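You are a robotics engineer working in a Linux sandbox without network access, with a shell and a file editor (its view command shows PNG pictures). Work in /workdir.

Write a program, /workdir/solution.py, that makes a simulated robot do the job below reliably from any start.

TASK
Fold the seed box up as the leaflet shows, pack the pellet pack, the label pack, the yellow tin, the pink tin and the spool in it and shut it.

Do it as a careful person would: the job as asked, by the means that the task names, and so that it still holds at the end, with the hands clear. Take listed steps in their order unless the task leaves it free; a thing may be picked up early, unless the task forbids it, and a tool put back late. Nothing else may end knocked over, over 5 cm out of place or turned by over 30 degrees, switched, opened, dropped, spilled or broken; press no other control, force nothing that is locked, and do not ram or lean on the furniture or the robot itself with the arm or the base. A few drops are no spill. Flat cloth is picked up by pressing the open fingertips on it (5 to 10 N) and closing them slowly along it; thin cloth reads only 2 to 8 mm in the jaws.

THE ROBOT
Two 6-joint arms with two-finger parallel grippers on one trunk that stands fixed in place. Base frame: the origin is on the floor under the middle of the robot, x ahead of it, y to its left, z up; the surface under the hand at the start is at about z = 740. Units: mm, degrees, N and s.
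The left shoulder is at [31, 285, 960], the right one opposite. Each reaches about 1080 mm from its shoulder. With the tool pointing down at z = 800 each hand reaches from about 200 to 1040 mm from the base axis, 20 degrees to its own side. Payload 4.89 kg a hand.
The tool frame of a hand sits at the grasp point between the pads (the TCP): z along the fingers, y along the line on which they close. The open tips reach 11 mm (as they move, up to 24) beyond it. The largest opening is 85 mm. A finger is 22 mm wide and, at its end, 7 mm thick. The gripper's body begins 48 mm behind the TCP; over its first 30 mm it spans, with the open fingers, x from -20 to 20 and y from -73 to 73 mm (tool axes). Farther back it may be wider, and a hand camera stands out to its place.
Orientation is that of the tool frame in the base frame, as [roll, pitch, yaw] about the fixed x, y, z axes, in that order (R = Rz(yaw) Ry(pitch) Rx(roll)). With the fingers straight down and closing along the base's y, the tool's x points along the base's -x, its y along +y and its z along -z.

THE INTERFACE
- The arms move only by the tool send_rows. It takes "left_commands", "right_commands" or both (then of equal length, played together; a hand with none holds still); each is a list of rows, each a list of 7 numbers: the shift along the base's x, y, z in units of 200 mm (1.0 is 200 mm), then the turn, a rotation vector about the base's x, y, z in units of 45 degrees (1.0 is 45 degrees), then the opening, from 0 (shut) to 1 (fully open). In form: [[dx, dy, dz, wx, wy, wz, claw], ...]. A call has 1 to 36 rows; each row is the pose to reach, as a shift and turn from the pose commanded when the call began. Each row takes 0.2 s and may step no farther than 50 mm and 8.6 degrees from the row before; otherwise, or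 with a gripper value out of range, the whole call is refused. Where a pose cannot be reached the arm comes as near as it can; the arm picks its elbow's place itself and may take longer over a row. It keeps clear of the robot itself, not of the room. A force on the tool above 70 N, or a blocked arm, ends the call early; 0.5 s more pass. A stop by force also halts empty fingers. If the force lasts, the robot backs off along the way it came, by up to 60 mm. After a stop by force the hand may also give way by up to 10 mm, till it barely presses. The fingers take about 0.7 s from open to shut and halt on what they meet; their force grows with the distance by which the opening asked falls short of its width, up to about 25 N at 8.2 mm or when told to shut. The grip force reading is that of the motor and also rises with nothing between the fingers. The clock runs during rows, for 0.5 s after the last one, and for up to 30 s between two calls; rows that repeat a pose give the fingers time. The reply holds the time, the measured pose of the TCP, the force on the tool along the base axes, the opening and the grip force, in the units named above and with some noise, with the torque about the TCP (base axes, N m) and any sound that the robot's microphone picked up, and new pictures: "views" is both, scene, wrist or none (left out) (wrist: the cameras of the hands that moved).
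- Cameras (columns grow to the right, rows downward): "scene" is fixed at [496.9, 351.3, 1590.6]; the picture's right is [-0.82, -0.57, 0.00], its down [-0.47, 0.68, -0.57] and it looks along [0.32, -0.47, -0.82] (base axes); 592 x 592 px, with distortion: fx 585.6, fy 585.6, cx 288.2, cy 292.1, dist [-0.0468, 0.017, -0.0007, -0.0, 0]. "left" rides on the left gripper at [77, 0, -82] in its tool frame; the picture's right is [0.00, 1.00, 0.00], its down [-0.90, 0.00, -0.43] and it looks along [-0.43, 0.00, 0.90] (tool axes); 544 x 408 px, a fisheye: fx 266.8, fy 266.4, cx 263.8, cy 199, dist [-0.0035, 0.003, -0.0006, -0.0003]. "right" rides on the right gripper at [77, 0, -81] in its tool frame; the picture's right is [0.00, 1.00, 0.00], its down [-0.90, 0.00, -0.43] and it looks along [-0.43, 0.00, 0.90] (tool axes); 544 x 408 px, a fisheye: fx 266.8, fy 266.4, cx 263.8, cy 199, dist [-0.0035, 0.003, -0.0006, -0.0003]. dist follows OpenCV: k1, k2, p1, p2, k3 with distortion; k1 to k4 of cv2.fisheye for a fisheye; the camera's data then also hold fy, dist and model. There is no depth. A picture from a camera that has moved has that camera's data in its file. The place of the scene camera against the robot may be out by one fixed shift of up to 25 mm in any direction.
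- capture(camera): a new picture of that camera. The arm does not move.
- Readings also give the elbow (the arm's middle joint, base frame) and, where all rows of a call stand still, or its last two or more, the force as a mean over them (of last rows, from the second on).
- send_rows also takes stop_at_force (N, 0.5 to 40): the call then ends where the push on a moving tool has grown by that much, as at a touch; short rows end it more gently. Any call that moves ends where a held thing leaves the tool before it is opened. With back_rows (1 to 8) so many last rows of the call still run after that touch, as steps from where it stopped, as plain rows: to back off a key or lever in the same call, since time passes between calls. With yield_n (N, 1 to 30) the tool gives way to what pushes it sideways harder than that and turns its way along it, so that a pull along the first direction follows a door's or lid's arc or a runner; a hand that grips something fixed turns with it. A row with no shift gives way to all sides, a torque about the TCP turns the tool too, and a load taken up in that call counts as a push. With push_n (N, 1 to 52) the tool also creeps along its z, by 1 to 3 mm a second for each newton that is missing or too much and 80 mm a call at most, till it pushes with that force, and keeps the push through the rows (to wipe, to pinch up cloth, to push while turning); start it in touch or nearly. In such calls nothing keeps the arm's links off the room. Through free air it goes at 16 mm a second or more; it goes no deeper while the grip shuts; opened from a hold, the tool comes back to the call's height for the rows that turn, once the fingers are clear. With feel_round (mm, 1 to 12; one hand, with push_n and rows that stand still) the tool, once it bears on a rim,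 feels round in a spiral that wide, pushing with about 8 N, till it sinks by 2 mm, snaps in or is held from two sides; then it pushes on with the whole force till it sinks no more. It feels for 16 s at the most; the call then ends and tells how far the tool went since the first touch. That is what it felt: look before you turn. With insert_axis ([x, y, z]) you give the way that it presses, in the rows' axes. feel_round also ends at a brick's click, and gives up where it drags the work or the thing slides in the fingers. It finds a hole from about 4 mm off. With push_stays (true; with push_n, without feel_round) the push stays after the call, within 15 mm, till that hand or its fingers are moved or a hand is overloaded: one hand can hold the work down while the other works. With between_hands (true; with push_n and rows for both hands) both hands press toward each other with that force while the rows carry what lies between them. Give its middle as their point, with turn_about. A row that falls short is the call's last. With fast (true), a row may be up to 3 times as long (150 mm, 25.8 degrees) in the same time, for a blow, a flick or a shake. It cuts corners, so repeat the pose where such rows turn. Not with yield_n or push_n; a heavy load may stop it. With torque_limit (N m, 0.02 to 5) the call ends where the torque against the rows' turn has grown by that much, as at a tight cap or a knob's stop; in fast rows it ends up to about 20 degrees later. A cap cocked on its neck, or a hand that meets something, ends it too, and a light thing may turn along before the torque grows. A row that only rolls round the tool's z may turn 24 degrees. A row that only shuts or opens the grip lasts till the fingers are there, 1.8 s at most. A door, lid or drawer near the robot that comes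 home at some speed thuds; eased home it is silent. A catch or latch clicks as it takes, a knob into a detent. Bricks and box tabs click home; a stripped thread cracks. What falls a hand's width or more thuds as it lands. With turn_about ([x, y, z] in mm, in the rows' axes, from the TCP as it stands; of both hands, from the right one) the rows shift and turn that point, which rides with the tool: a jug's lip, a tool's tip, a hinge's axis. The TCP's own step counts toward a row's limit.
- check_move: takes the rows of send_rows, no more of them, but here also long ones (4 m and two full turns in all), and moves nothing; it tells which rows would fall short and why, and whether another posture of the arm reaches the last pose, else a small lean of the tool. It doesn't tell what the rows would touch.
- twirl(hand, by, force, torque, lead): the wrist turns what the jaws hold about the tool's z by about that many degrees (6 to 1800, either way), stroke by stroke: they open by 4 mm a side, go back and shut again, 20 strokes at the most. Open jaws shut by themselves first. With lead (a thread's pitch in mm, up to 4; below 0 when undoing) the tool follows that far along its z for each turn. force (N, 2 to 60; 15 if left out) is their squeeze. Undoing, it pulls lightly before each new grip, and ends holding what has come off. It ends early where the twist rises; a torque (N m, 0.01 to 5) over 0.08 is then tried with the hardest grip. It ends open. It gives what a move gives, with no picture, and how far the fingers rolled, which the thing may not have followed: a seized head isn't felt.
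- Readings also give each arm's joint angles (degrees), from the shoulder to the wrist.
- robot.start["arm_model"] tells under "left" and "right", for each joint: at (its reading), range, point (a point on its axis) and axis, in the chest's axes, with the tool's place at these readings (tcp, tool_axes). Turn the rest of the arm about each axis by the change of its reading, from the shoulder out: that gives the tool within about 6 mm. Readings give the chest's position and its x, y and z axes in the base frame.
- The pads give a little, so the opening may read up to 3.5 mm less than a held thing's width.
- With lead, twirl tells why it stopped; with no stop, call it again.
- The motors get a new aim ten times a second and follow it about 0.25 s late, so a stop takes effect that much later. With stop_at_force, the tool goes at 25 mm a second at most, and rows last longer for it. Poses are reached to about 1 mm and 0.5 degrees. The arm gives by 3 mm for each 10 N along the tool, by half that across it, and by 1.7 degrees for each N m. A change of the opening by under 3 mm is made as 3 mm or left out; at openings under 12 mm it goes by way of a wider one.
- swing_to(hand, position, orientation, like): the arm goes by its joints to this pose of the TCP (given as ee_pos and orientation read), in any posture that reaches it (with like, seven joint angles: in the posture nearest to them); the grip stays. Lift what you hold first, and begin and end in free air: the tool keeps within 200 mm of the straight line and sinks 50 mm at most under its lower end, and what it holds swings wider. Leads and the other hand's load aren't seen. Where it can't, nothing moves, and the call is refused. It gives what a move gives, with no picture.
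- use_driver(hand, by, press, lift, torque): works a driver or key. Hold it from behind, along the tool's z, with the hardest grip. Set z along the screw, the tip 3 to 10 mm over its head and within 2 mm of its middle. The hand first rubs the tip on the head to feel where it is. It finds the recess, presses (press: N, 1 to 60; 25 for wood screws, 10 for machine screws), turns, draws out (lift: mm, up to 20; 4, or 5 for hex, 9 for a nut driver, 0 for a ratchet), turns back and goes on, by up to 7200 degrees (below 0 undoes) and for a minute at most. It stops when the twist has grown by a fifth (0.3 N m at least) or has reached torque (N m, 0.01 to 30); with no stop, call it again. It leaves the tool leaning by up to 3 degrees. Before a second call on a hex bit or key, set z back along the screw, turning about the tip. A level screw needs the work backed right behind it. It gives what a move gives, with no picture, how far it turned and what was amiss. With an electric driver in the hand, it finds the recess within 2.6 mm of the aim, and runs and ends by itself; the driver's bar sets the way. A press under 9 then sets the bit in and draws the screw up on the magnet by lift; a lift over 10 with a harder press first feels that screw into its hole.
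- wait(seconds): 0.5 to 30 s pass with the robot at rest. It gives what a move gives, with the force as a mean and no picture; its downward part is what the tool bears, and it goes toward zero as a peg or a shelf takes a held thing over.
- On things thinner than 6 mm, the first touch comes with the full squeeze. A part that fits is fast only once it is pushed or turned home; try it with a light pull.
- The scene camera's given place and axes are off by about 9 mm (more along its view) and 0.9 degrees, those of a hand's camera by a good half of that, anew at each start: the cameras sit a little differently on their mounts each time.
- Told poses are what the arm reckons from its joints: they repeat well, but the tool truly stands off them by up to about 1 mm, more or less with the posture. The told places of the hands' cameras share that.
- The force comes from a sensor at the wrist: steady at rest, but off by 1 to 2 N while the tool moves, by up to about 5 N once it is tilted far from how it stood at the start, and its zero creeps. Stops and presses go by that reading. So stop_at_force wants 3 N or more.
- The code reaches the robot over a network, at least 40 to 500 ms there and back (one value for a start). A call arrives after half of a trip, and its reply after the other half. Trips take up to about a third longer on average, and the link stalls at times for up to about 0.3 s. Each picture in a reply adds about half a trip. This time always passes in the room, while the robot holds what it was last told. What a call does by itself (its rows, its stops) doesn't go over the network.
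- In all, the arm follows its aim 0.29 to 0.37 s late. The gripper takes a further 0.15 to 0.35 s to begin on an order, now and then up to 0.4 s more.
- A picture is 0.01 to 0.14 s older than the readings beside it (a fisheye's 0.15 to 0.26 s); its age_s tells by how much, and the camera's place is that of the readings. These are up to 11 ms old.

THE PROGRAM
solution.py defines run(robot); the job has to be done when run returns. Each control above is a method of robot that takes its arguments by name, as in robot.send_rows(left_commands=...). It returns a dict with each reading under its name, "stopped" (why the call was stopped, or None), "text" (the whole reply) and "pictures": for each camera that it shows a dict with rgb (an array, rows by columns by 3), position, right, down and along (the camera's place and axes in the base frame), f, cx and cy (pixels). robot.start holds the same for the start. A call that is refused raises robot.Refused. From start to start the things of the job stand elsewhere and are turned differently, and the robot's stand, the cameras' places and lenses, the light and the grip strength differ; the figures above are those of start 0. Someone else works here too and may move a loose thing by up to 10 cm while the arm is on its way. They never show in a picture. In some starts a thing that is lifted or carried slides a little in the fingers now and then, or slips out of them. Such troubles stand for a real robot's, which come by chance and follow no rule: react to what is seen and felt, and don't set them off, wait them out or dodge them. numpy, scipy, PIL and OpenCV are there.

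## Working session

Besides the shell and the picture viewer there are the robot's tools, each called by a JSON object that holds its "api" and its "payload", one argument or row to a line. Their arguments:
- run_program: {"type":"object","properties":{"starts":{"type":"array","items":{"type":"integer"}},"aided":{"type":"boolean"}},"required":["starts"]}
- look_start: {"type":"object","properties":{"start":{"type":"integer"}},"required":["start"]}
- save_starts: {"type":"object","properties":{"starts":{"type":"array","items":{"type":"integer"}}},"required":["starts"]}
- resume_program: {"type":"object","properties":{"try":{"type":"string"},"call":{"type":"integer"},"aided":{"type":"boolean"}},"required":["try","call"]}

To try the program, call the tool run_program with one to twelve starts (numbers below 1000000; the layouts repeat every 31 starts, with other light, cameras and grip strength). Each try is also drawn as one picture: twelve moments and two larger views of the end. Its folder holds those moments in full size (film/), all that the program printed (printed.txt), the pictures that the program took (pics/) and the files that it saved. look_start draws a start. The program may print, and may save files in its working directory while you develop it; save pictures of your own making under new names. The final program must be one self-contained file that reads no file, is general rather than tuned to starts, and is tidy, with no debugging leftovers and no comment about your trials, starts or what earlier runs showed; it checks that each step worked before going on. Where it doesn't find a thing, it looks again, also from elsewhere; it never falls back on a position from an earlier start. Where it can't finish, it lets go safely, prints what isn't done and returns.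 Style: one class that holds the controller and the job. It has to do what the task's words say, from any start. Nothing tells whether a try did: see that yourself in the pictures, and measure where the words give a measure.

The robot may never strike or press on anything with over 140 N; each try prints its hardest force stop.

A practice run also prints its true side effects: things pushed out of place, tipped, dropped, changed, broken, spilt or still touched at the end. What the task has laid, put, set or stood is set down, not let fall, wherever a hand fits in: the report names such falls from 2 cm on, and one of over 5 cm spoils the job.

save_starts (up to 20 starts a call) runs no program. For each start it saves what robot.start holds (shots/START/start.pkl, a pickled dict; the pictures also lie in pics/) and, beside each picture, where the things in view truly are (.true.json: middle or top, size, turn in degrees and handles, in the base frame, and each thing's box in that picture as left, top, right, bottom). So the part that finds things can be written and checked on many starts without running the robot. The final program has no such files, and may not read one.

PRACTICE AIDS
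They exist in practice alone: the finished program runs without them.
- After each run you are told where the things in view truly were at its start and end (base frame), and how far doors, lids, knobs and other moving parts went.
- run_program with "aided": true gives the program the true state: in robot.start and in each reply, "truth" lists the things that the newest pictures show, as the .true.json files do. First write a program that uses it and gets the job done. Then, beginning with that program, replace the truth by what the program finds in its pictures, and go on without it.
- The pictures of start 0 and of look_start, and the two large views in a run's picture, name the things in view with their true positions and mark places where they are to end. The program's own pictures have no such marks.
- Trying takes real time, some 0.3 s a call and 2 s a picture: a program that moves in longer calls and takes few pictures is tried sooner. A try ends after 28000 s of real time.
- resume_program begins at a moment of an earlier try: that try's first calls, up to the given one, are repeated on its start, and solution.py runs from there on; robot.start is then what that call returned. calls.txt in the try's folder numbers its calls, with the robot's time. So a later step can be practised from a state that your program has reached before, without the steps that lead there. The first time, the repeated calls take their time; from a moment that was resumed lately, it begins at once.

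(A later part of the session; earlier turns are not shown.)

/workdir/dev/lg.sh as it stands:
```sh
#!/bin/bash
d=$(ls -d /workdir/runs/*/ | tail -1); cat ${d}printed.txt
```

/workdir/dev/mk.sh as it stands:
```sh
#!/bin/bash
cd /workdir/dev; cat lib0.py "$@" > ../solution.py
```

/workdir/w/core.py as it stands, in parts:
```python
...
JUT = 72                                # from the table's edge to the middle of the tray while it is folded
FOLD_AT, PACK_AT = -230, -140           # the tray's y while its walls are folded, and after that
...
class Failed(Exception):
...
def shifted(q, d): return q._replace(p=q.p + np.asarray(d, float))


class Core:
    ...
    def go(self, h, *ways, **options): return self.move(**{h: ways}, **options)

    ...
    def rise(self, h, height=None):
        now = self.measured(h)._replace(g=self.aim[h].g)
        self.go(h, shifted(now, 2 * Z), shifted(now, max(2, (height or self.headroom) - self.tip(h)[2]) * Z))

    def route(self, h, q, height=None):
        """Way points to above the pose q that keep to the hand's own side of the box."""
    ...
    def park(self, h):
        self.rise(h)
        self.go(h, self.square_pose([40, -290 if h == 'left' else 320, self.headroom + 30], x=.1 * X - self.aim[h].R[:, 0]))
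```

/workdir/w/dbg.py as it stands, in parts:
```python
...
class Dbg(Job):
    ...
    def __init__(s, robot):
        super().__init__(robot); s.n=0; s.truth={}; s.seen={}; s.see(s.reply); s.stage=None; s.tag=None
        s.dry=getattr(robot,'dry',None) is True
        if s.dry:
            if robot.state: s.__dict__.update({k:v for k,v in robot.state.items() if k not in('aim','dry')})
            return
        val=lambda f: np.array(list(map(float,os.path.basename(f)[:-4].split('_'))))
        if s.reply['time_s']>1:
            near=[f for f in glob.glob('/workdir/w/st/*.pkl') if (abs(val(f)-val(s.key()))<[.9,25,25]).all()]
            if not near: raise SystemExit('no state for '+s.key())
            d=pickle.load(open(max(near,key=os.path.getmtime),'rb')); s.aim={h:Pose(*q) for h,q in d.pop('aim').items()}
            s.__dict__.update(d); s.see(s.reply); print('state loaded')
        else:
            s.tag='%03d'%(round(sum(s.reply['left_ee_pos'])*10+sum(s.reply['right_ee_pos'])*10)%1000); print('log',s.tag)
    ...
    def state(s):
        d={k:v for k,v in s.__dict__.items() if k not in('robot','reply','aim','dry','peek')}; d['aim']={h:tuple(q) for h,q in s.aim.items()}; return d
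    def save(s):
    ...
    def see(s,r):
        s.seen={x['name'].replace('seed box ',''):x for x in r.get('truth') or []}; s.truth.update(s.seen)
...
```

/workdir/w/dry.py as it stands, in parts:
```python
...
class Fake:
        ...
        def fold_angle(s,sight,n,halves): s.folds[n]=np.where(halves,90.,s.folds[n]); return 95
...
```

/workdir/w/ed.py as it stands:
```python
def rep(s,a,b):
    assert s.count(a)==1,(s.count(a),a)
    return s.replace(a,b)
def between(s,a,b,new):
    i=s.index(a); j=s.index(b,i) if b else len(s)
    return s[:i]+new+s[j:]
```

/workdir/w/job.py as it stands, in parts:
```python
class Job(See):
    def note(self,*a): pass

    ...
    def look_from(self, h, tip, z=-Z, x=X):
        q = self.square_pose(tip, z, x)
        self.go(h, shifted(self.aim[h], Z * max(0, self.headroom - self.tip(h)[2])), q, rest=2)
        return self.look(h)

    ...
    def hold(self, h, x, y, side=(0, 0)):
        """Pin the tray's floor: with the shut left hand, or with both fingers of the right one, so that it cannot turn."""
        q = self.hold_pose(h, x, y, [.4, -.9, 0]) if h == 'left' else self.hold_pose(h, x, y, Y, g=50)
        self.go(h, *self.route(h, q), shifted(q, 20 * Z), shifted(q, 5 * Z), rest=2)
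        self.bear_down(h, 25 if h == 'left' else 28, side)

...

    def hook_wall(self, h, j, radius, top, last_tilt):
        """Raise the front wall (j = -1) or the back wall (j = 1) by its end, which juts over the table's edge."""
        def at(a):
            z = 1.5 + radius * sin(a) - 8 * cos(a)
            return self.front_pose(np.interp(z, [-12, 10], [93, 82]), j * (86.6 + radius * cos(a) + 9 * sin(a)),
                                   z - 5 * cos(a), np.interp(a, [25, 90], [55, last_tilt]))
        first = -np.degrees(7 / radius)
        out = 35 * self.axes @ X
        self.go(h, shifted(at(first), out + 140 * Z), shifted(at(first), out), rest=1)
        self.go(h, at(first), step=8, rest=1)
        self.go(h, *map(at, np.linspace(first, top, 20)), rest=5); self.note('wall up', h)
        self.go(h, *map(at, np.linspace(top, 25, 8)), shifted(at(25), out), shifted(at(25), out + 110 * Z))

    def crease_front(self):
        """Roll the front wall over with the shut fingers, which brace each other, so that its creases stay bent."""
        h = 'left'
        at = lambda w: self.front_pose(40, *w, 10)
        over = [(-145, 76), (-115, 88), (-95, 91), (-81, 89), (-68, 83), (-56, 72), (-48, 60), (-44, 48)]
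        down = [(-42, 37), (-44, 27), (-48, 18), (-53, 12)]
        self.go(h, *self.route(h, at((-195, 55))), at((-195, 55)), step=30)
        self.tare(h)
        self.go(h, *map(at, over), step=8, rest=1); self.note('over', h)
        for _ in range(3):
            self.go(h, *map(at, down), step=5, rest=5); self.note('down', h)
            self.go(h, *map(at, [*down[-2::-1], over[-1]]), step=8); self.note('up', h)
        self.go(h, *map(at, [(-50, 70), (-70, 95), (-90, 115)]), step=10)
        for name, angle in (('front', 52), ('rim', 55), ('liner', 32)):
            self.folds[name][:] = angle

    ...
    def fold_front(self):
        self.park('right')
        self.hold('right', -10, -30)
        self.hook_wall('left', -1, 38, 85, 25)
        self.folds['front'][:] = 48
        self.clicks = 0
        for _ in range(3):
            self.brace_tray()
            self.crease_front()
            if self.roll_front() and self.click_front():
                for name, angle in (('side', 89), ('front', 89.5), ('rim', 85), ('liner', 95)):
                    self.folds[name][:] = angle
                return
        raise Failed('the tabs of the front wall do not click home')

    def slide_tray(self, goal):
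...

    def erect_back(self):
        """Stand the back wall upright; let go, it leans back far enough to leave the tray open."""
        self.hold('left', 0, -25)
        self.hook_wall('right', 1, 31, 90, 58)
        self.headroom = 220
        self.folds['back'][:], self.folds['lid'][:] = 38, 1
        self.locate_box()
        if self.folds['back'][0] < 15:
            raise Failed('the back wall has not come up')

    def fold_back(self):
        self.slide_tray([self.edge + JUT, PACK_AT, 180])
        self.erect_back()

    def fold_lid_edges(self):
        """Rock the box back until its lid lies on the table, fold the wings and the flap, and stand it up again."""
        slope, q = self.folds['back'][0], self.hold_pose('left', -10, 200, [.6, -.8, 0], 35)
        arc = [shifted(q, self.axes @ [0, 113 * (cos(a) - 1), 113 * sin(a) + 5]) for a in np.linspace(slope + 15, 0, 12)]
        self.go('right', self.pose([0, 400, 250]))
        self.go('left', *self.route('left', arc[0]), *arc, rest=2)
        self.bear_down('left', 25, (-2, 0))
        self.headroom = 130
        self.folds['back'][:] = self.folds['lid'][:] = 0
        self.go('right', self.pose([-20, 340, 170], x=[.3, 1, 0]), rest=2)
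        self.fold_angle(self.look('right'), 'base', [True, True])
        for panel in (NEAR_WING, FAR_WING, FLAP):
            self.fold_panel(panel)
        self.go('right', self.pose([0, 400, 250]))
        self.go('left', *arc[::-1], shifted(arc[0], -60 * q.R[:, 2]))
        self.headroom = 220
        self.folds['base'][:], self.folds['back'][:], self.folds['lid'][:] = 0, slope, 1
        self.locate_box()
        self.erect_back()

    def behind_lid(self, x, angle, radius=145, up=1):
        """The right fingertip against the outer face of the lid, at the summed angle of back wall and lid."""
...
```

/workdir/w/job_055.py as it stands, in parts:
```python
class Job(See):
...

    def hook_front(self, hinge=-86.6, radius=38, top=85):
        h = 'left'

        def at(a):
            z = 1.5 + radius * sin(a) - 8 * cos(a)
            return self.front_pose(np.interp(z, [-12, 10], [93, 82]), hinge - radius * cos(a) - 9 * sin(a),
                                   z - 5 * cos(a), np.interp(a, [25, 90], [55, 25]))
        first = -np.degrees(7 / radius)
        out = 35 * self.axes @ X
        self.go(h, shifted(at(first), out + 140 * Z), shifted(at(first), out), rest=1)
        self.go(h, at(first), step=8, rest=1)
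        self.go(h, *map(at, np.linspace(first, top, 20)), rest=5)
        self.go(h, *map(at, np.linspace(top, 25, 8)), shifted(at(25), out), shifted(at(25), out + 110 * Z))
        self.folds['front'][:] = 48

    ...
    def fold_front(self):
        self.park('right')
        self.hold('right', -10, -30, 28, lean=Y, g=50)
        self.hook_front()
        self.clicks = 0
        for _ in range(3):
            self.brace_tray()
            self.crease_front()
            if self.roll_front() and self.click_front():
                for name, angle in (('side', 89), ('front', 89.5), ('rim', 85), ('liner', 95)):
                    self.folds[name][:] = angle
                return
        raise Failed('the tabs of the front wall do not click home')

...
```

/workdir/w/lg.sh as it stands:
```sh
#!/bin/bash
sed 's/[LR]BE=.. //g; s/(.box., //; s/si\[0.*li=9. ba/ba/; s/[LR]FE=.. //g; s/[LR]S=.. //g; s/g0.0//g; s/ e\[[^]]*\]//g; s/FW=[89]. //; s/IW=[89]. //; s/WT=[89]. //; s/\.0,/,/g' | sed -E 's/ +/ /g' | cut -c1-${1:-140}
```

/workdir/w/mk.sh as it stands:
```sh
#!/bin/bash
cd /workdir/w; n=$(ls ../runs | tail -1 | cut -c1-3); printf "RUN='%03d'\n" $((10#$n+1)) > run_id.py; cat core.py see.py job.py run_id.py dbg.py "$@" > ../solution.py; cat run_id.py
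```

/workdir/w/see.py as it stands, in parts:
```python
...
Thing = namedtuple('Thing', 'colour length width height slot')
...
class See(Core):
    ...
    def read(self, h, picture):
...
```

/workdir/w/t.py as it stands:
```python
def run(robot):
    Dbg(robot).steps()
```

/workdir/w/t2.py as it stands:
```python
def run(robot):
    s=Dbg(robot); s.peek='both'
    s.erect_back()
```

{"api": "resume_program", "payload": {
  "try": "053_start43",
  "call": 178,
  "aided": true
}}

```text
start 43: the program crashed; ended at 449 s after 1 calls; force stops 0; side effects: none; picture: runs/056_start43/film.png
truly, at the start (base frame, mm): seed box middle [734.0, -289.0, 741.0], turned 168.0 degrees; pellet pack middle [855.0, 35.0, 752.0], turned -15.0 degrees; seed box inside top [733.0, -290.0, 743.0], turned 168.0 degrees; label pack middle [694.0, 192.0, 750.0], turned -121.0 degrees; yellow tin middle [717.0, -10.0, 751.0], turned -137.0 degrees; pink tin middle [900.0, 142.0, 751.0], turned -179.0 degrees; spool middle [696.0, 69.0, 753.0], turned 13.0 degrees; seed box right side middle [609.0, -263.0, 741.0], turned to 0.0 degrees (shut 90.0, open 0.0); seed box right front ear middle [633.0, -152.0, 741.0], turned to -0.0 degrees (shut 90.0, open 0.0); seed box right back ear middle [586.0, -372.0, 741.0], turned to 0.0 degrees (shut 90.0, open 0.0); seed box front wall middle [757.0, -179.0, 741.0], turned to -0.0 degrees (shut 90.0, open 0.0); seed box wall top middle [763.0, -151.0, 741.0], turned to -0.0 degrees (shut 90.0, open 0.0); seed box inner wall middle [769.0, -123.0, 741.0], turned to -0.0 degrees (shut 90.0, open 0.0); seed box back wall middle [710.0, -399.0, 741.0], turned to -0.0 degrees (shut 90.0, open 0.0); seed box right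 lid wing middle [573.0, -482.0, 741.0], turned to 0.0 degrees (shut 90.0, open 0.0)
truly, at the end (base frame, mm): seed box middle [662.0, -141.0, 742.0], turned 180.0 degrees; pellet pack middle [855.0, 35.0, 752.0], turned -15.0 degrees; seed box inside top [662.0, -142.0, 743.0], turned 180.0 degrees; label pack middle [694.0, 192.0, 750.0], turned -121.0 degrees; yellow tin middle [792.0, 127.0, 751.0], turned -136.0 degrees; pink tin middle [900.0, 142.0, 751.0], turned -179.0 degrees; spool middle [696.0, 69.0, 753.0], turned 13.0 degrees; seed box inner wall middle [662.0, -61.0, 768.0], turned to 90.3 degrees (shut 90.0, open 0.0); seed box wall top middle [662.0, -57.0, 793.0], turned to 88.9 degrees (shut 90.0, open 0.0); seed box front wall middle [662.0, -54.0, 767.0], turned to 89.4 degrees (shut 90.0, open 0.0); seed box right side middle [560.0, -140.0, 767.0], turned to 89.2 degrees (shut 90.0, open 0.0); seed box left side middle [764.0, -141.0, 767.0], turned to 89.2 degrees (shut 90.0, open 0.0); seed box right back ear middle [588.0, -223.0, 767.0], turned to 90.7 degrees (shut 90.0, open 0.0); seed box left back ear middle [735.0, -224.0, 767.0], turned to 90.2 degrees (shut 90.0, open 0.0); seed box back wall middle [662.0, -253.0, 742.0], turned to -0.2 degrees (shut 90.0, open 0.0); seed box lid middle [661.0, -360.0, 741.0], turned to 0.1 degrees (shut 90.0, open 0.0)
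truly, parts that move: seed box right side turns from 90 (shut) to 0 (open) degrees: 0 at the start, 0 to 151.3 on the way, 89.2 at the end; seed box right front ear turns from 90 (shut) to 0 (open) degrees: -0 at the start, -45.5 to 164.7 on the way, 89.6 at the end; seed box right back ear turns from 90 (shut) to 0 (open) degrees: 0 at the start, -45.5 to 168.9 on the way, 90.7 at the end; seed box front wall turns from 90 (shut) to 0 (open) degrees: -0 at the start, -0 to 90.5 on the way, 89.4 at the end; seed box wall top turns from 90 (shut) to 0 (open) degrees: -0 at the start, -0.1 to 97.9 on the way, 88.9 at the end; seed box inner wall turns from 90 (shut) to 0 (open) degrees: -0 at the start, -0 to 109.3 on the way, 90.3 at the end; seed box back wall turns from 90 (shut) to 0 (open) degrees: -0 at the start, -0.2 to -0 on the way, -0.2 at the end; seed box right lid wing turns from 90 (shut) to 0 (open) degrees: 0 at the start, 0 to 0 on the way, 0 at the end
state loaded
Traceback (most recent call last):
  File "solution.py", line 1285, in run
    s.erect_back()
    ~~~~~~~~~~~~^^
  File "solution.py", line 920, in erect_back
    self.hold('left', 0, -25)
    ~~~~~~~~~^^^^^^^^^^^^^^^^
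  File "solution.py", line 686, in hold
    self.go(h, *self.route(h, q), shifted(q, 20 * Z), shifted(q, 5 * Z), rest=2)
    ~~~~~~~^^^^^^^^^^^^^^^^^^^^^^^^^^^^^^^^^^^^^^^^^^^^^^^^^^^^^^^^^^^^^^^^^^^^^
  File "solution.py", line 155, in go
    def go(self, h, *ways, **options): return self.move(**{h: ways}, **options)
                                              ~~~~~~~~~^^^^^^^^^^^^^^^^^^^^^^^^
  File "solution.py", line 1227, in move
    finally: s.save()
             ~~~~~~^^
  File "solution.py", line 1223, in save
    if not s.dry: pickle.dump(s.state(),open(s.key(),'wb'))
                  ~~~~~~~~~~~^^^^^^^^^^^^^^^^^^^^^^^^^^^^^^
_pickle.PicklingError: Can't pickle <class '<run_path>.Thing'>: import of module '<run_path>' failed
```

```bash
cd /workdir/w; cat > /tmp/e.py <<'E'
from ed import *
s=open('dbg.py').read()
s=rep(s,"d['aim']={h:tuple(q) for h,q in s.aim.items()}; return d","d['aim']={h:tuple(q) for h,q in s.aim.items()}; d['things']={n:tuple(t) for n,t in s.things.items()}; return d")
s=rep(s,"s.__dict__.update(d); s.see(s.reply); print('state loaded')","s.__dict__.update(d); s.things={n:Thing(*t) for n,t in s.things.items()}; s.see(s.reply); print('state loaded')")
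open('dbg.py','w').write(s)
E
PYTHONPATH=. python /tmp/e.py; find st -size 0 -delete; cat off.py; ./mk.sh t2.py
```

```text
"""offline vision helpers"""
import pickle,glob,numpy as np,cv2
ns={}; exec(open('/workdir/w/core.py').read()+open('/workdir/w/see.py').read()+open('/workdir/w/job.py').read(),ns); globals().update({k:v for k,v in ns.items() if not k.startswith('__')})
np.set_printoptions(precision=2,suppress=True,linewidth=200)
def load(f):
    d=pickle.load(open(f if '/' in f else f'/workdir/w/log/{f}.pkl','rb')); s=Job.__new__(Job); s.things=dict(THINGS); s.__dict__.update(d['state']); s.seen=d['seen']
    return s,s.read(d['h'],d['picture'])
COL=dict(table=(0,0,160),floor=(90,90,90),white=(255,255,255),brown=(140,70,0),green=(0,255,0),yellow=(255,255,0),pink=(255,0,255))
def maskpic(sight):
    m=np.zeros_like(sight.picture['rgb'])
    for k,c in COL.items():
        if k in sight.masks: m[sight.masks[k]]=c
    return m
def px(s,sight,P):
    eye,axes=viewpoint(sight,s.mount[sight.hand]); return ray_pixels(sight.picture,(np.asarray(P,float)-eye)@axes)
def overlay(s,sight,solids,colour='card',k=2):
    im=cv2.resize(sight.picture['rgb'],None,fx=k,fy=k,interpolation=cv2.INTER_CUBIC)
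    for so in solids:
        n=len(so)
        eye=viewpoint(sight,s.mount[sight.hand])[0]; d=so-eye
        hull=so[cv2.convexHull(np.float32(d[:,:2]/-d[:,2:]),returnPoints=False)[:,0]]
        pts=np.vstack([np.linspace(a,b,12) for a,b in zip(hull,np.roll(hull,-1,0))])
        cv2.polylines(im,[np.int32((px(s,sight,pts)+.5)*k*8)],True,(0,255,255),1,cv2.LINE_AA,3)
    for p in ray_pixels(sight.picture,sight.outlines[colour]): im[min(int((p[1]+.5)*k),im.shape[0]-1),min(int((p[0]+.5)*k),im.shape[1]-1)]=(255,0,0)
    return im
def save(im,f='/workdir/v.png'): cv2.imwrite(f,np.ascontiguousarray(im[...,::-1]))
RUN='057'
```

{"api": "resume_program", "payload": {
  "try": "053_start43",
  "call": 178,
  "aided": true
}}

```text
start 43: the program ran to its end; ended at 481 s after 14 calls; force stops 0; side effects: none; picture: runs/057_start43/film.png
truly, at the start (base frame, mm): seed box middle [734.0, -289.0, 741.0], turned 168.0 degrees; pellet pack middle [855.0, 35.0, 752.0], turned -15.0 degrees; seed box inside top [733.0, -290.0, 743.0], turned 168.0 degrees; label pack middle [694.0, 192.0, 750.0], turned -121.0 degrees; yellow tin middle [717.0, -10.0, 751.0], turned -137.0 degrees; pink tin middle [900.0, 142.0, 751.0], turned -179.0 degrees; spool middle [696.0, 69.0, 753.0], turned 13.0 degrees; seed box right side middle [609.0, -263.0, 741.0], turned to 0.0 degrees (shut 90.0, open 0.0); seed box right front ear middle [633.0, -152.0, 741.0], turned to -0.0 degrees (shut 90.0, open 0.0); seed box right back ear middle [586.0, -372.0, 741.0], turned to 0.0 degrees (shut 90.0, open 0.0); seed box front wall middle [757.0, -179.0, 741.0], turned to -0.0 degrees (shut 90.0, open 0.0); seed box wall top middle [763.0, -151.0, 741.0], turned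 to -0.0 degrees (shut 90.0, open 0.0); seed box inner wall middle [769.0, -123.0, 741.0], turned to -0.0 degrees (shut 90.0, open 0.0); seed box back wall middle [710.0, -399.0, 741.0], turned to -0.0 degrees (shut 90.0, open 0.0); seed box right lid wing middle [573.0, -482.0, 741.0], turned to 0.0 degrees (shut 90.0, open 0.0)
truly, at the end (base frame, mm): seed box middle [665.0, -140.0, 741.0], turned -177.0 degrees; pellet pack middle [855.0, 35.0, 752.0], turned -15.0 degrees; seed box inside top [665.0, -142.0, 743.0], turned -177.0 degrees; label pack middle [694.0, 192.0, 750.0], turned -121.0 degrees; yellow tin middle [792.0, 127.0, 751.0], turned -136.0 degrees; pink tin middle [900.0, 142.0, 751.0], turned -179.0 degrees; spool middle [696.0, 69.0, 753.0], turned 13.0 degrees; seed box wall top middle [661.0, -57.0, 793.0], turned to 88.9 degrees (shut 90.0, open 0.0); seed box front wall middle [661.0, -54.0, 767.0], turned to 89.4 degrees (shut 90.0, open 0.0); seed box inner wall middle [661.0, -61.0, 768.0], turned to 90.3 degrees (shut 90.0, open 0.0); seed box left back ear middle [742.0, -220.0, 767.0], turned to 90.2 degrees (shut 90.0, open 0.0); seed box right back ear middle [596.0, -227.0, 767.0], turned to 90.7 degrees (shut 90.0, open 0.0); seed box left side middle [767.0, -135.0, 767.0], turned to 89.2 degrees (shut 90.0, open 0.0); seed box right side middle [563.0, -145.0, 767.0], turned to 89.2 degrees (shut 90.0, open 0.0); seed box back wall middle [671.0, -252.0, 742.0], turned to 0.7 degrees (shut 90.0, open 0.0); seed box lid middle [676.0, -359.0, 742.0], turned to -0.9 degrees (shut 90.0, open 0.0)
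truly, parts that move: seed box right side turns from 90 (shut) to 0 (open) degrees: 0 at the start, 0 to 89.2 on the way, 89.2 at the end; seed box right front ear turns from 90 (shut) to 0 (open) degrees: -0 at the start, -0 to -0 on the way, -0 at the end; seed box right back ear turns from 90 (shut) to 0 (open) degrees: 0 at the start, 0 to 90.7 on the way, 90.7 at the end; seed box front wall turns from 90 (shut) to 0 (open) degrees: -0 at the start, -0 to 89.4 on the way, 89.4 at the end; seed box wall top turns from 90 (shut) to 0 (open) degrees: -0 at the start, -0 to 88.9 on the way, 88.9 at the end; seed box inner wall turns from 90 (shut) to 0 (open) degrees: -0 at the start, -0 to 90.3 on the way, 90.3 at the end; seed box back wall turns from 90 (shut) to 0 (open) degrees: -0 at the start, -0.2 to 9.9 on the way, 0.7 at the end; seed box right lid wing turns from 90 (shut) to 0 (open) degrees: 0 at the start, 0 to 0 on the way, 0 at the end
state loaded
```

```bash
cd /workdir/w; cat log/057_290.txt | ./lg.sh 200; ls ../runs/057_start43/pics | head -40; ls ../runs/057_start43/film
```

```text
 look 178 [662, -141, 742.0], 180, 0)
 look 179 [662, -141, 741.0], 180, 0)
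 look 180 [662, -141, 741.0], 180, 0)
 look 181 [662, -141, 741.0], 180, 0)
 look 182 [662, -141, 741.0], 180, 0)
 look 183 [662, -141, 741.0], 180, 0)
#183 hold t=457 | L [ 0.3 -24.6 8. ] F[-0.1 -0.6 25.7] 
 look 184 [662, -141, 741.0], 180, 0)
 look 185 BW=1 lid=-0 [662, -141, 741.0], 180, 0)
 look 186 BW=10 lid=-1 [666, -138, 762.0], -178, 14)
#186 wall up t=469 | R [ 85.1 100.8 28.7] F[10.5 19.3 -8.7] 
 look 187 BW=1 [666, -141, 741.0], -177, 0)
 look 188 BW=1 lid=-1 [665, -140, 741.0], -177, 0)
 look 189 BW=1 lid=-1 [665, -140, 741.0], -177, 0)
 look 190 BW=1 lid=-1 [665, -140, 741.0], -177, 0)
 look 191 BW=1 lid=-1 [665, -140, 741.0], -177, 0)
#191 fit t=481 good 469 stray 0 err [-2.8 1.2 -0.4] ba=36 li=0
220_right.json
220_right.png
221_left.json
221_left.png
221_scene.json
221_scene.png
222_left.json
222_left.png
222_scene.json
222_scene.png
223_left.json
223_left.png
223_scene.json
223_scene.png
224_left.json
224_left.png
224_scene.json
224_scene.png
225_left.json
225_left.png
225_scene.json
225_scene.png
226_left.json
226_left.png
226_scene.json
226_scene.png
227_right.json
227_right.png
227_scene.json
227_scene.png
228_right.json
228_right.png
228_scene.json
228_scene.png
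229_right.json
229_right.png
229_scene.json
229_scene.png
230_right.json
230_right.png
00_443s.png
01_449s.png
02_452s.png
03_454s.png
04_456s.png
05_457s.png
06_463s.png
07_469s.png
08_472s.png
09_475s.png
10_481s.png
11_481s.png
```

View /workdir/runs/057_start43/film.png

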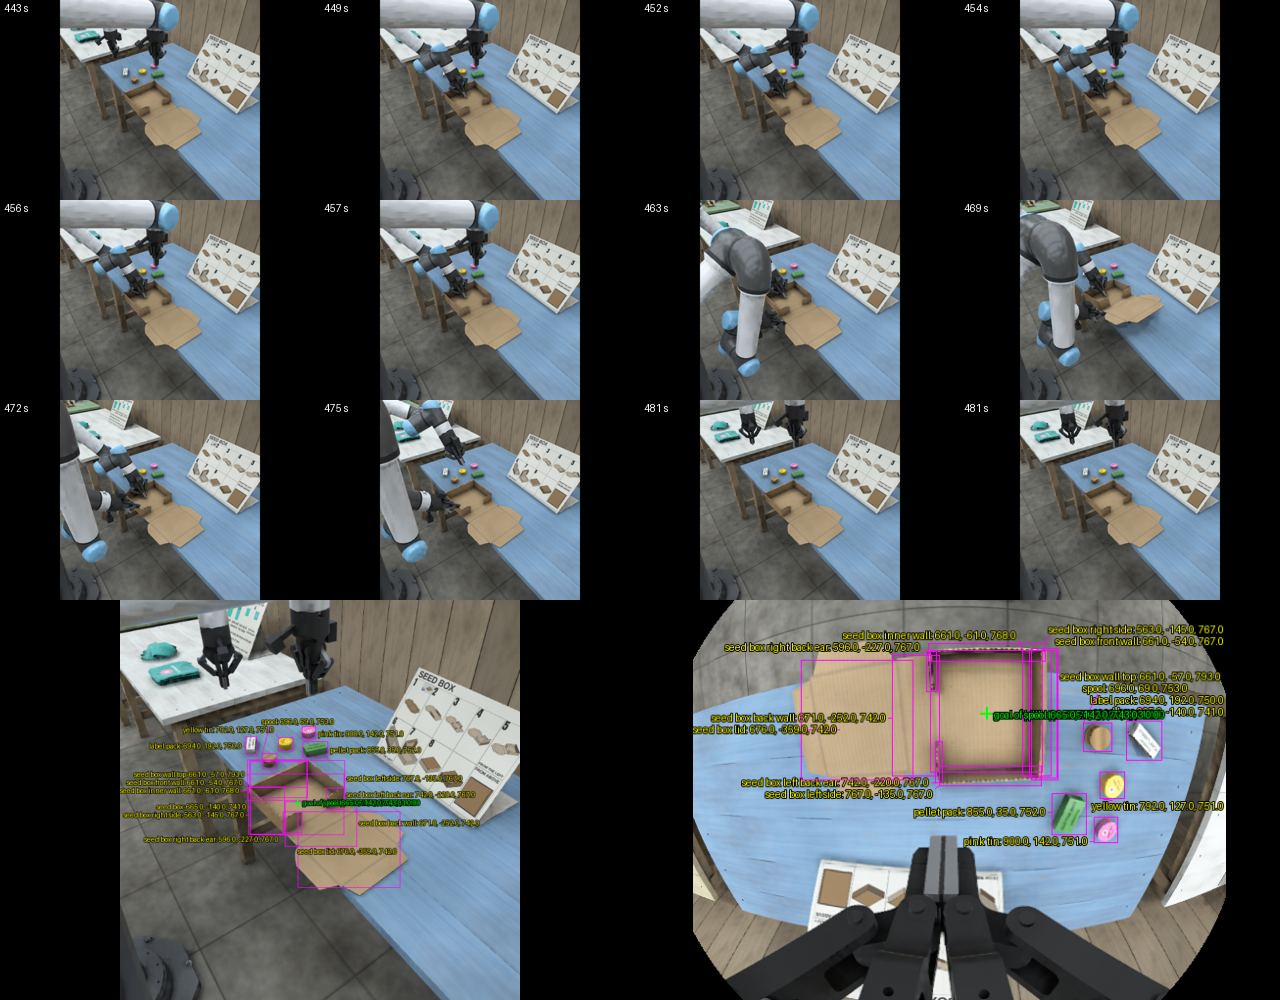

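```bash
cd /workdir/w; cat > /tmp/e.py <<'E'
from ed import *
s=open('job.py').read(); old=open('job_055.py').read()
s=between(s,"    def hook_wall(","    def crease_front(",old[old.index("    def hook_front("):old.index("    def crease_front(")])
s=rep(s,"self.hook_wall('left', -1, 38, 85, 25)\n        self.folds['front'][:] = 48","self.hook_front()")
s=between(s,"    def erect_back(","    def fold_lid_edges(",'''    def erect_back(self, x, radius):
        """Stand the back wall upright by the lid's corner; let go, it leans back far enough to leave the tray open."""
        h, at = 'right', lambda a: self.behind_lid(x, a, radius)
        self.hold('left', 0, -25)
        start = shifted(at(-3), 40 * self.axes @ Y)
        self.go(h, *self.route(h, start), shifted(start, 30 * Z), start, at(-3), step=30, rest=1)
        self.go(h, *map(at, np.linspace(0, 105, 26)), rest=8); self.note('wall up', h)
        self.go(h, *map(at, np.linspace(100, 25, 12)), shifted(at(25), 70 * self.axes @ Y), shifted(at(25), 90 * self.axes @ Y + 140 * Z))
        self.rise('left')
        self.headroom = 220
        self.park('left')
        if self.fold_angle(self.look_from('right', [70, 120, 250], [-.2, 0, -1]), 'back', [True, True]) < 15:
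            raise Failed('the back wall has not come up')

    def fold_back(self):
        self.slide_tray([self.edge + JUT, PACK_AT, 180])
        self.erect_back(102, 135)

''')
s=rep(s,"self.erect_back()","self.erect_back(88, 145)")
open('job.py','w').write(s)
E
PYTHONPATH=. python /tmp/e.py; ./mk.sh t.py; N=12 python dry.py L 0 6 | cut -c1-220
cat > t2.py <<'E'
def run(robot):
    s=Dbg(robot); s.peek='scene'
    s.erect_back(102,135)
    s.peek=None
    s.fold_lid_edges()
E
./mk.sh t2.py
```

```text
RUN='058'
0: 314 calls 899s [-158   84    8] r15 pel r15 yel r15 draw lab 70 r15 lab r15 pin r15 draw spo 50 r15 spo
6: 314 calls 889s [-106  -12   20] r15 draw pel 150 r15 pel r15 draw lab 30 r15 lab r15 yel r15 pin r15 spo
RUN='058'
```

{"api": "resume_program", "payload": {
  "try": "053_start43",
  "call": 178,
  "aided": true
}}

```text
start 43: the program ran to its end; ended at 686 s after 86 calls; force stops 0; side effects: none; picture: runs/058_start43/film.png
truly, at the start (base frame, mm): seed box middle [734.0, -289.0, 741.0], turned 168.0 degrees; pellet pack middle [855.0, 35.0, 752.0], turned -15.0 degrees; seed box inside top [733.0, -290.0, 743.0], turned 168.0 degrees; label pack middle [694.0, 192.0, 750.0], turned -121.0 degrees; yellow tin middle [717.0, -10.0, 751.0], turned -137.0 degrees; pink tin middle [900.0, 142.0, 751.0], turned -179.0 degrees; spool middle [696.0, 69.0, 753.0], turned 13.0 degrees; seed box right side middle [609.0, -263.0, 741.0], turned to 0.0 degrees (shut 90.0, open 0.0); seed box right front ear middle [633.0, -152.0, 741.0], turned to -0.0 degrees (shut 90.0, open 0.0); seed box right back ear middle [586.0, -372.0, 741.0], turned to 0.0 degrees (shut 90.0, open 0.0); seed box front wall middle [757.0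, -179.0, 741.0], turned to -0.0 degrees (shut 90.0, open 0.0); seed box wall top middle [763.0, -151.0, 741.0], turned to -0.0 degrees (shut 90.0, open 0.0); seed box inner wall middle [769.0, -123.0, 741.0], turned to -0.0 degrees (shut 90.0, open 0.0); seed box back wall middle [710.0, -399.0, 741.0], turned to -0.0 degrees (shut 90.0, open 0.0); seed box right lid wing middle [573.0, -482.0, 741.0], turned to 0.0 degrees (shut 90.0, open 0.0)
truly, at the end (base frame, mm): seed box middle [661.0, -143.0, 741.0], turned -179.0 degrees; pellet pack middle [855.0, 35.0, 752.0], turned -15.0 degrees; seed box inside top [661.0, -145.0, 743.0], turned -179.0 degrees; label pack middle [694.0, 192.0, 750.0], turned -121.0 degrees; yellow tin middle [792.0, 127.0, 751.0], turned -136.0 degrees; pink tin middle [900.0, 142.0, 751.0], turned -179.0 degrees; spool middle [696.0, 69.0, 753.0], turned 13.0 degrees; seed box right lid wing middle [567.0, -328.0, 838.0], turned to 94.7 degrees (shut 90.0, open 0.0); seed box lid flap middle [663.0, -397.0, 888.0], turned to 68.8 degrees (shut 90.0, open 0.0); seed box lid middle [663.0, -336.0, 820.0], turned to -0.1 degrees (shut 90.0, open 0.0); seed box right back ear middle [588.0, -227.0, 767.0], turned to 90.2 degrees (shut 90.0, open 0.0); seed box left lid wing middle [758.0, -327.0, 838.0], turned to 94.1 degrees (shut 90.0, open 0.0); seed box back wall middle [662.0, -250.0, 757.0], turned to 36.3 degrees (shut 90.0, open 0.0); seed box right side middle [559.0, -144.0, 767.0], turned to 89.2 degrees (shut 90.0, open 0.0); seed box left back ear middle [735.0, -225.0, 767.0], turned to 90.0 degrees (shut 90.0, open 0.0); seed box wall top middle [660.0, -59.0, 793.0], turned to 88.9 degrees (shut 90.0, open 0.0)
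truly, parts that move: seed box right side turns from 90 (shut) to 0 (open) degrees: 0 at the start, 0 to 89.2 on the way, 89.2 at the end; seed box right front ear turns from 90 (shut) to 0 (open) degrees: -0 at the start, -0 to -0 on the way, -0 at the end; seed box right back ear turns from 90 (shut) to 0 (open) degrees: 0 at the start, 0 to 90.7 on the way, 90.2 at the end; seed box front wall turns from 90 (shut) to 0 (open) degrees: -0 at the start, -0 to 89.4 on the way, 89.4 at the end; seed box wall top turns from 90 (shut) to 0 (open) degrees: -0 at the start, -0 to 88.9 on the way, 88.9 at the end; seed box inner wall turns from 90 (shut) to 0 (open) degrees: -0 at the start, -0 to 90.3 on the way, 90.3 at the end; seed box back wall turns from 90 (shut) to 0 (open) degrees: -0 at the start, -0.2 to 90.5 on the way, 36.3 at the end; seed box right lid wing turns from 90 (shut) to 0 (open) degrees: 0 at the start, 0 to 163.2 on the way, 94.7 at the end
state loaded
```

```bash
cd /workdir/w; cat log/058_290.txt | ./lg.sh 220 | sed 's/si\[0\].*li=95//'
```

```text
 look 178 [662, -141, 742.0], 180, 0)
 look 179 [662, -141, 741.0], 180, 0)
 look 180 [662, -141, 741.0], 180, 0)
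 look 181 [662, -141, 741.0], 180, 0)
#181 hold t=454 | L [ 0.1 -24.5 8. ] F[-0.1 -0.4 23.9] 
 look 182 [662, -141, 741.0], 180, 0)
 look 183 BW=90 lid=14 [662, -141, 741.0], 180, 0)
#183 wall up t=468 | R [102.5 59.2 185.7] F[-0.5 1.2 0.3] 
 look 184 BW=36 [662, -141, 741.0], 180, 0)
 look 185 BW=36 [662, -141, 741.0], 180, 0)
 look 186 [662, -141, 741.0], 180, 0)
 look 187 BW=36 [662, -141, 741.0], 180, 0)
 look 188 BW=36 [662, -141, 741.0], 180, 0)
 look 189 BW=36 [662, -141, 741.0], 180, 0)
#189 fit t=482 good 861 stray 314 err [-0. 1. -0.3] ba=35
#194 hold t=498 | L [ -9.4 199.9 8.4] F[-0.9 -1.8 24.2] 
 look 196 BW=16 [661, -147, 765.0], -180, 16)
#196 fit t=502 good 456 stray 0 err [0.5 4.9 0.3] ba=7 
#198 over t=515 | R [ 78.5 275.1 11.8] F[4.1 0.3 2.8] 
#200 over t=522 | R [ 78.3 275. 11.8] F[ 3.6 -0.1 2.6] 
#202 over t=529 | R [ 78.4 274.9 11.9] F[3.4 0. 2.6] 
 look 206 BW=16 RLW=95 [661, -147, 765.0], -179, 16)
#206 fit t=538 good 428 stray 0 err [ 0.4 5. -0.7] ba=7  wi[0]=94
#206 angle t=538 wing 93.7
#213 edge t=553 | R [-150.6 201.7 0.9] F[-20.5 1.8 3.7] 
#214 arc t=556 | L [ -9.1 197.9 8.1] F[ 9. -0.3 35.4] | R [-129.1 201.7 38.2] F[-11.1 -1.4 10.8] 
#217 over t=566 | R [-78.9 275.1 12.9] F[-2.4 -1.1 3.6] 
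#219 over t=572 | R [-78.7 274.8 12.7] F[-2.3 -1. 3. ] 
#221 over t=579 | R [-78.8 275. 13. ] F[-2.9 -1.9 2.8] 
 look 225 BW=15 LLW=94 RLW=95 [661, -146, 765.0], -180, 15)
#225 fit t=587 good 405 stray 0 err [0.9 3.9 0.3] ba=8  wi[0]=94 wi[1]=94
#225 angle t=587 wing 94.0
#231 edge t=598 | R [ -9.9 355.4 1. ] F[ 1. 20.8 4. ] 
#232 arc t=602 | L [ -9.2 197.9 8. ] F[ 1.1 -10. 35.7] | R [-10.3 330.2 33.1] F[0.2 4.5 2.3] 
#235 over t=610 | R [-10.2 298.4 26.4] F[0.4 3.4 0.4] 
#237 over t=615 | R [-10. 297.6 25.8] F[-0.1 3. 0.3] 
#239 over t=621 | R [-10. 297.6 25.8] F[-0.6 2.7 0.4] 
 look 243 BW=15 LLW=94 LF=69 RLW=95 [661, -147, 765.0], -180, 15)
#243 fit t=629 good 663 stray 0 err [1. 5. 0.3] ba=16  wi[0]=94 wi[1]=94 fl=68
#243 angle t=629 flap 67.9
 look 249 BW=16 LLW=94 RLW=95 [661, -143, 741.0], -180, 0)
#249 fit t=644 good 597 stray 0 err [0.9 1.7 0.3] ba=30 li=-1 wi[0]=96 wi[1]=94 fl=75
#255 hold t=657 | L [ 0.4 -24.5 8.3] F[ 1.3 1. 25.9] 
#257 wall up t=671 | R [ 88.4 56.7 195.6] F[-1.4 0. 0.7] 
 look 263 BW=36 LLW=94 LF=69 RLW=95 [661, -143, 741.0], -179, 0)
#263 fit t=685 good 813 stray 272 err [ 0.1 1.2 -0.6] ba=35 li=2 wi[0]=97 wi[1]=94 fl=69
```

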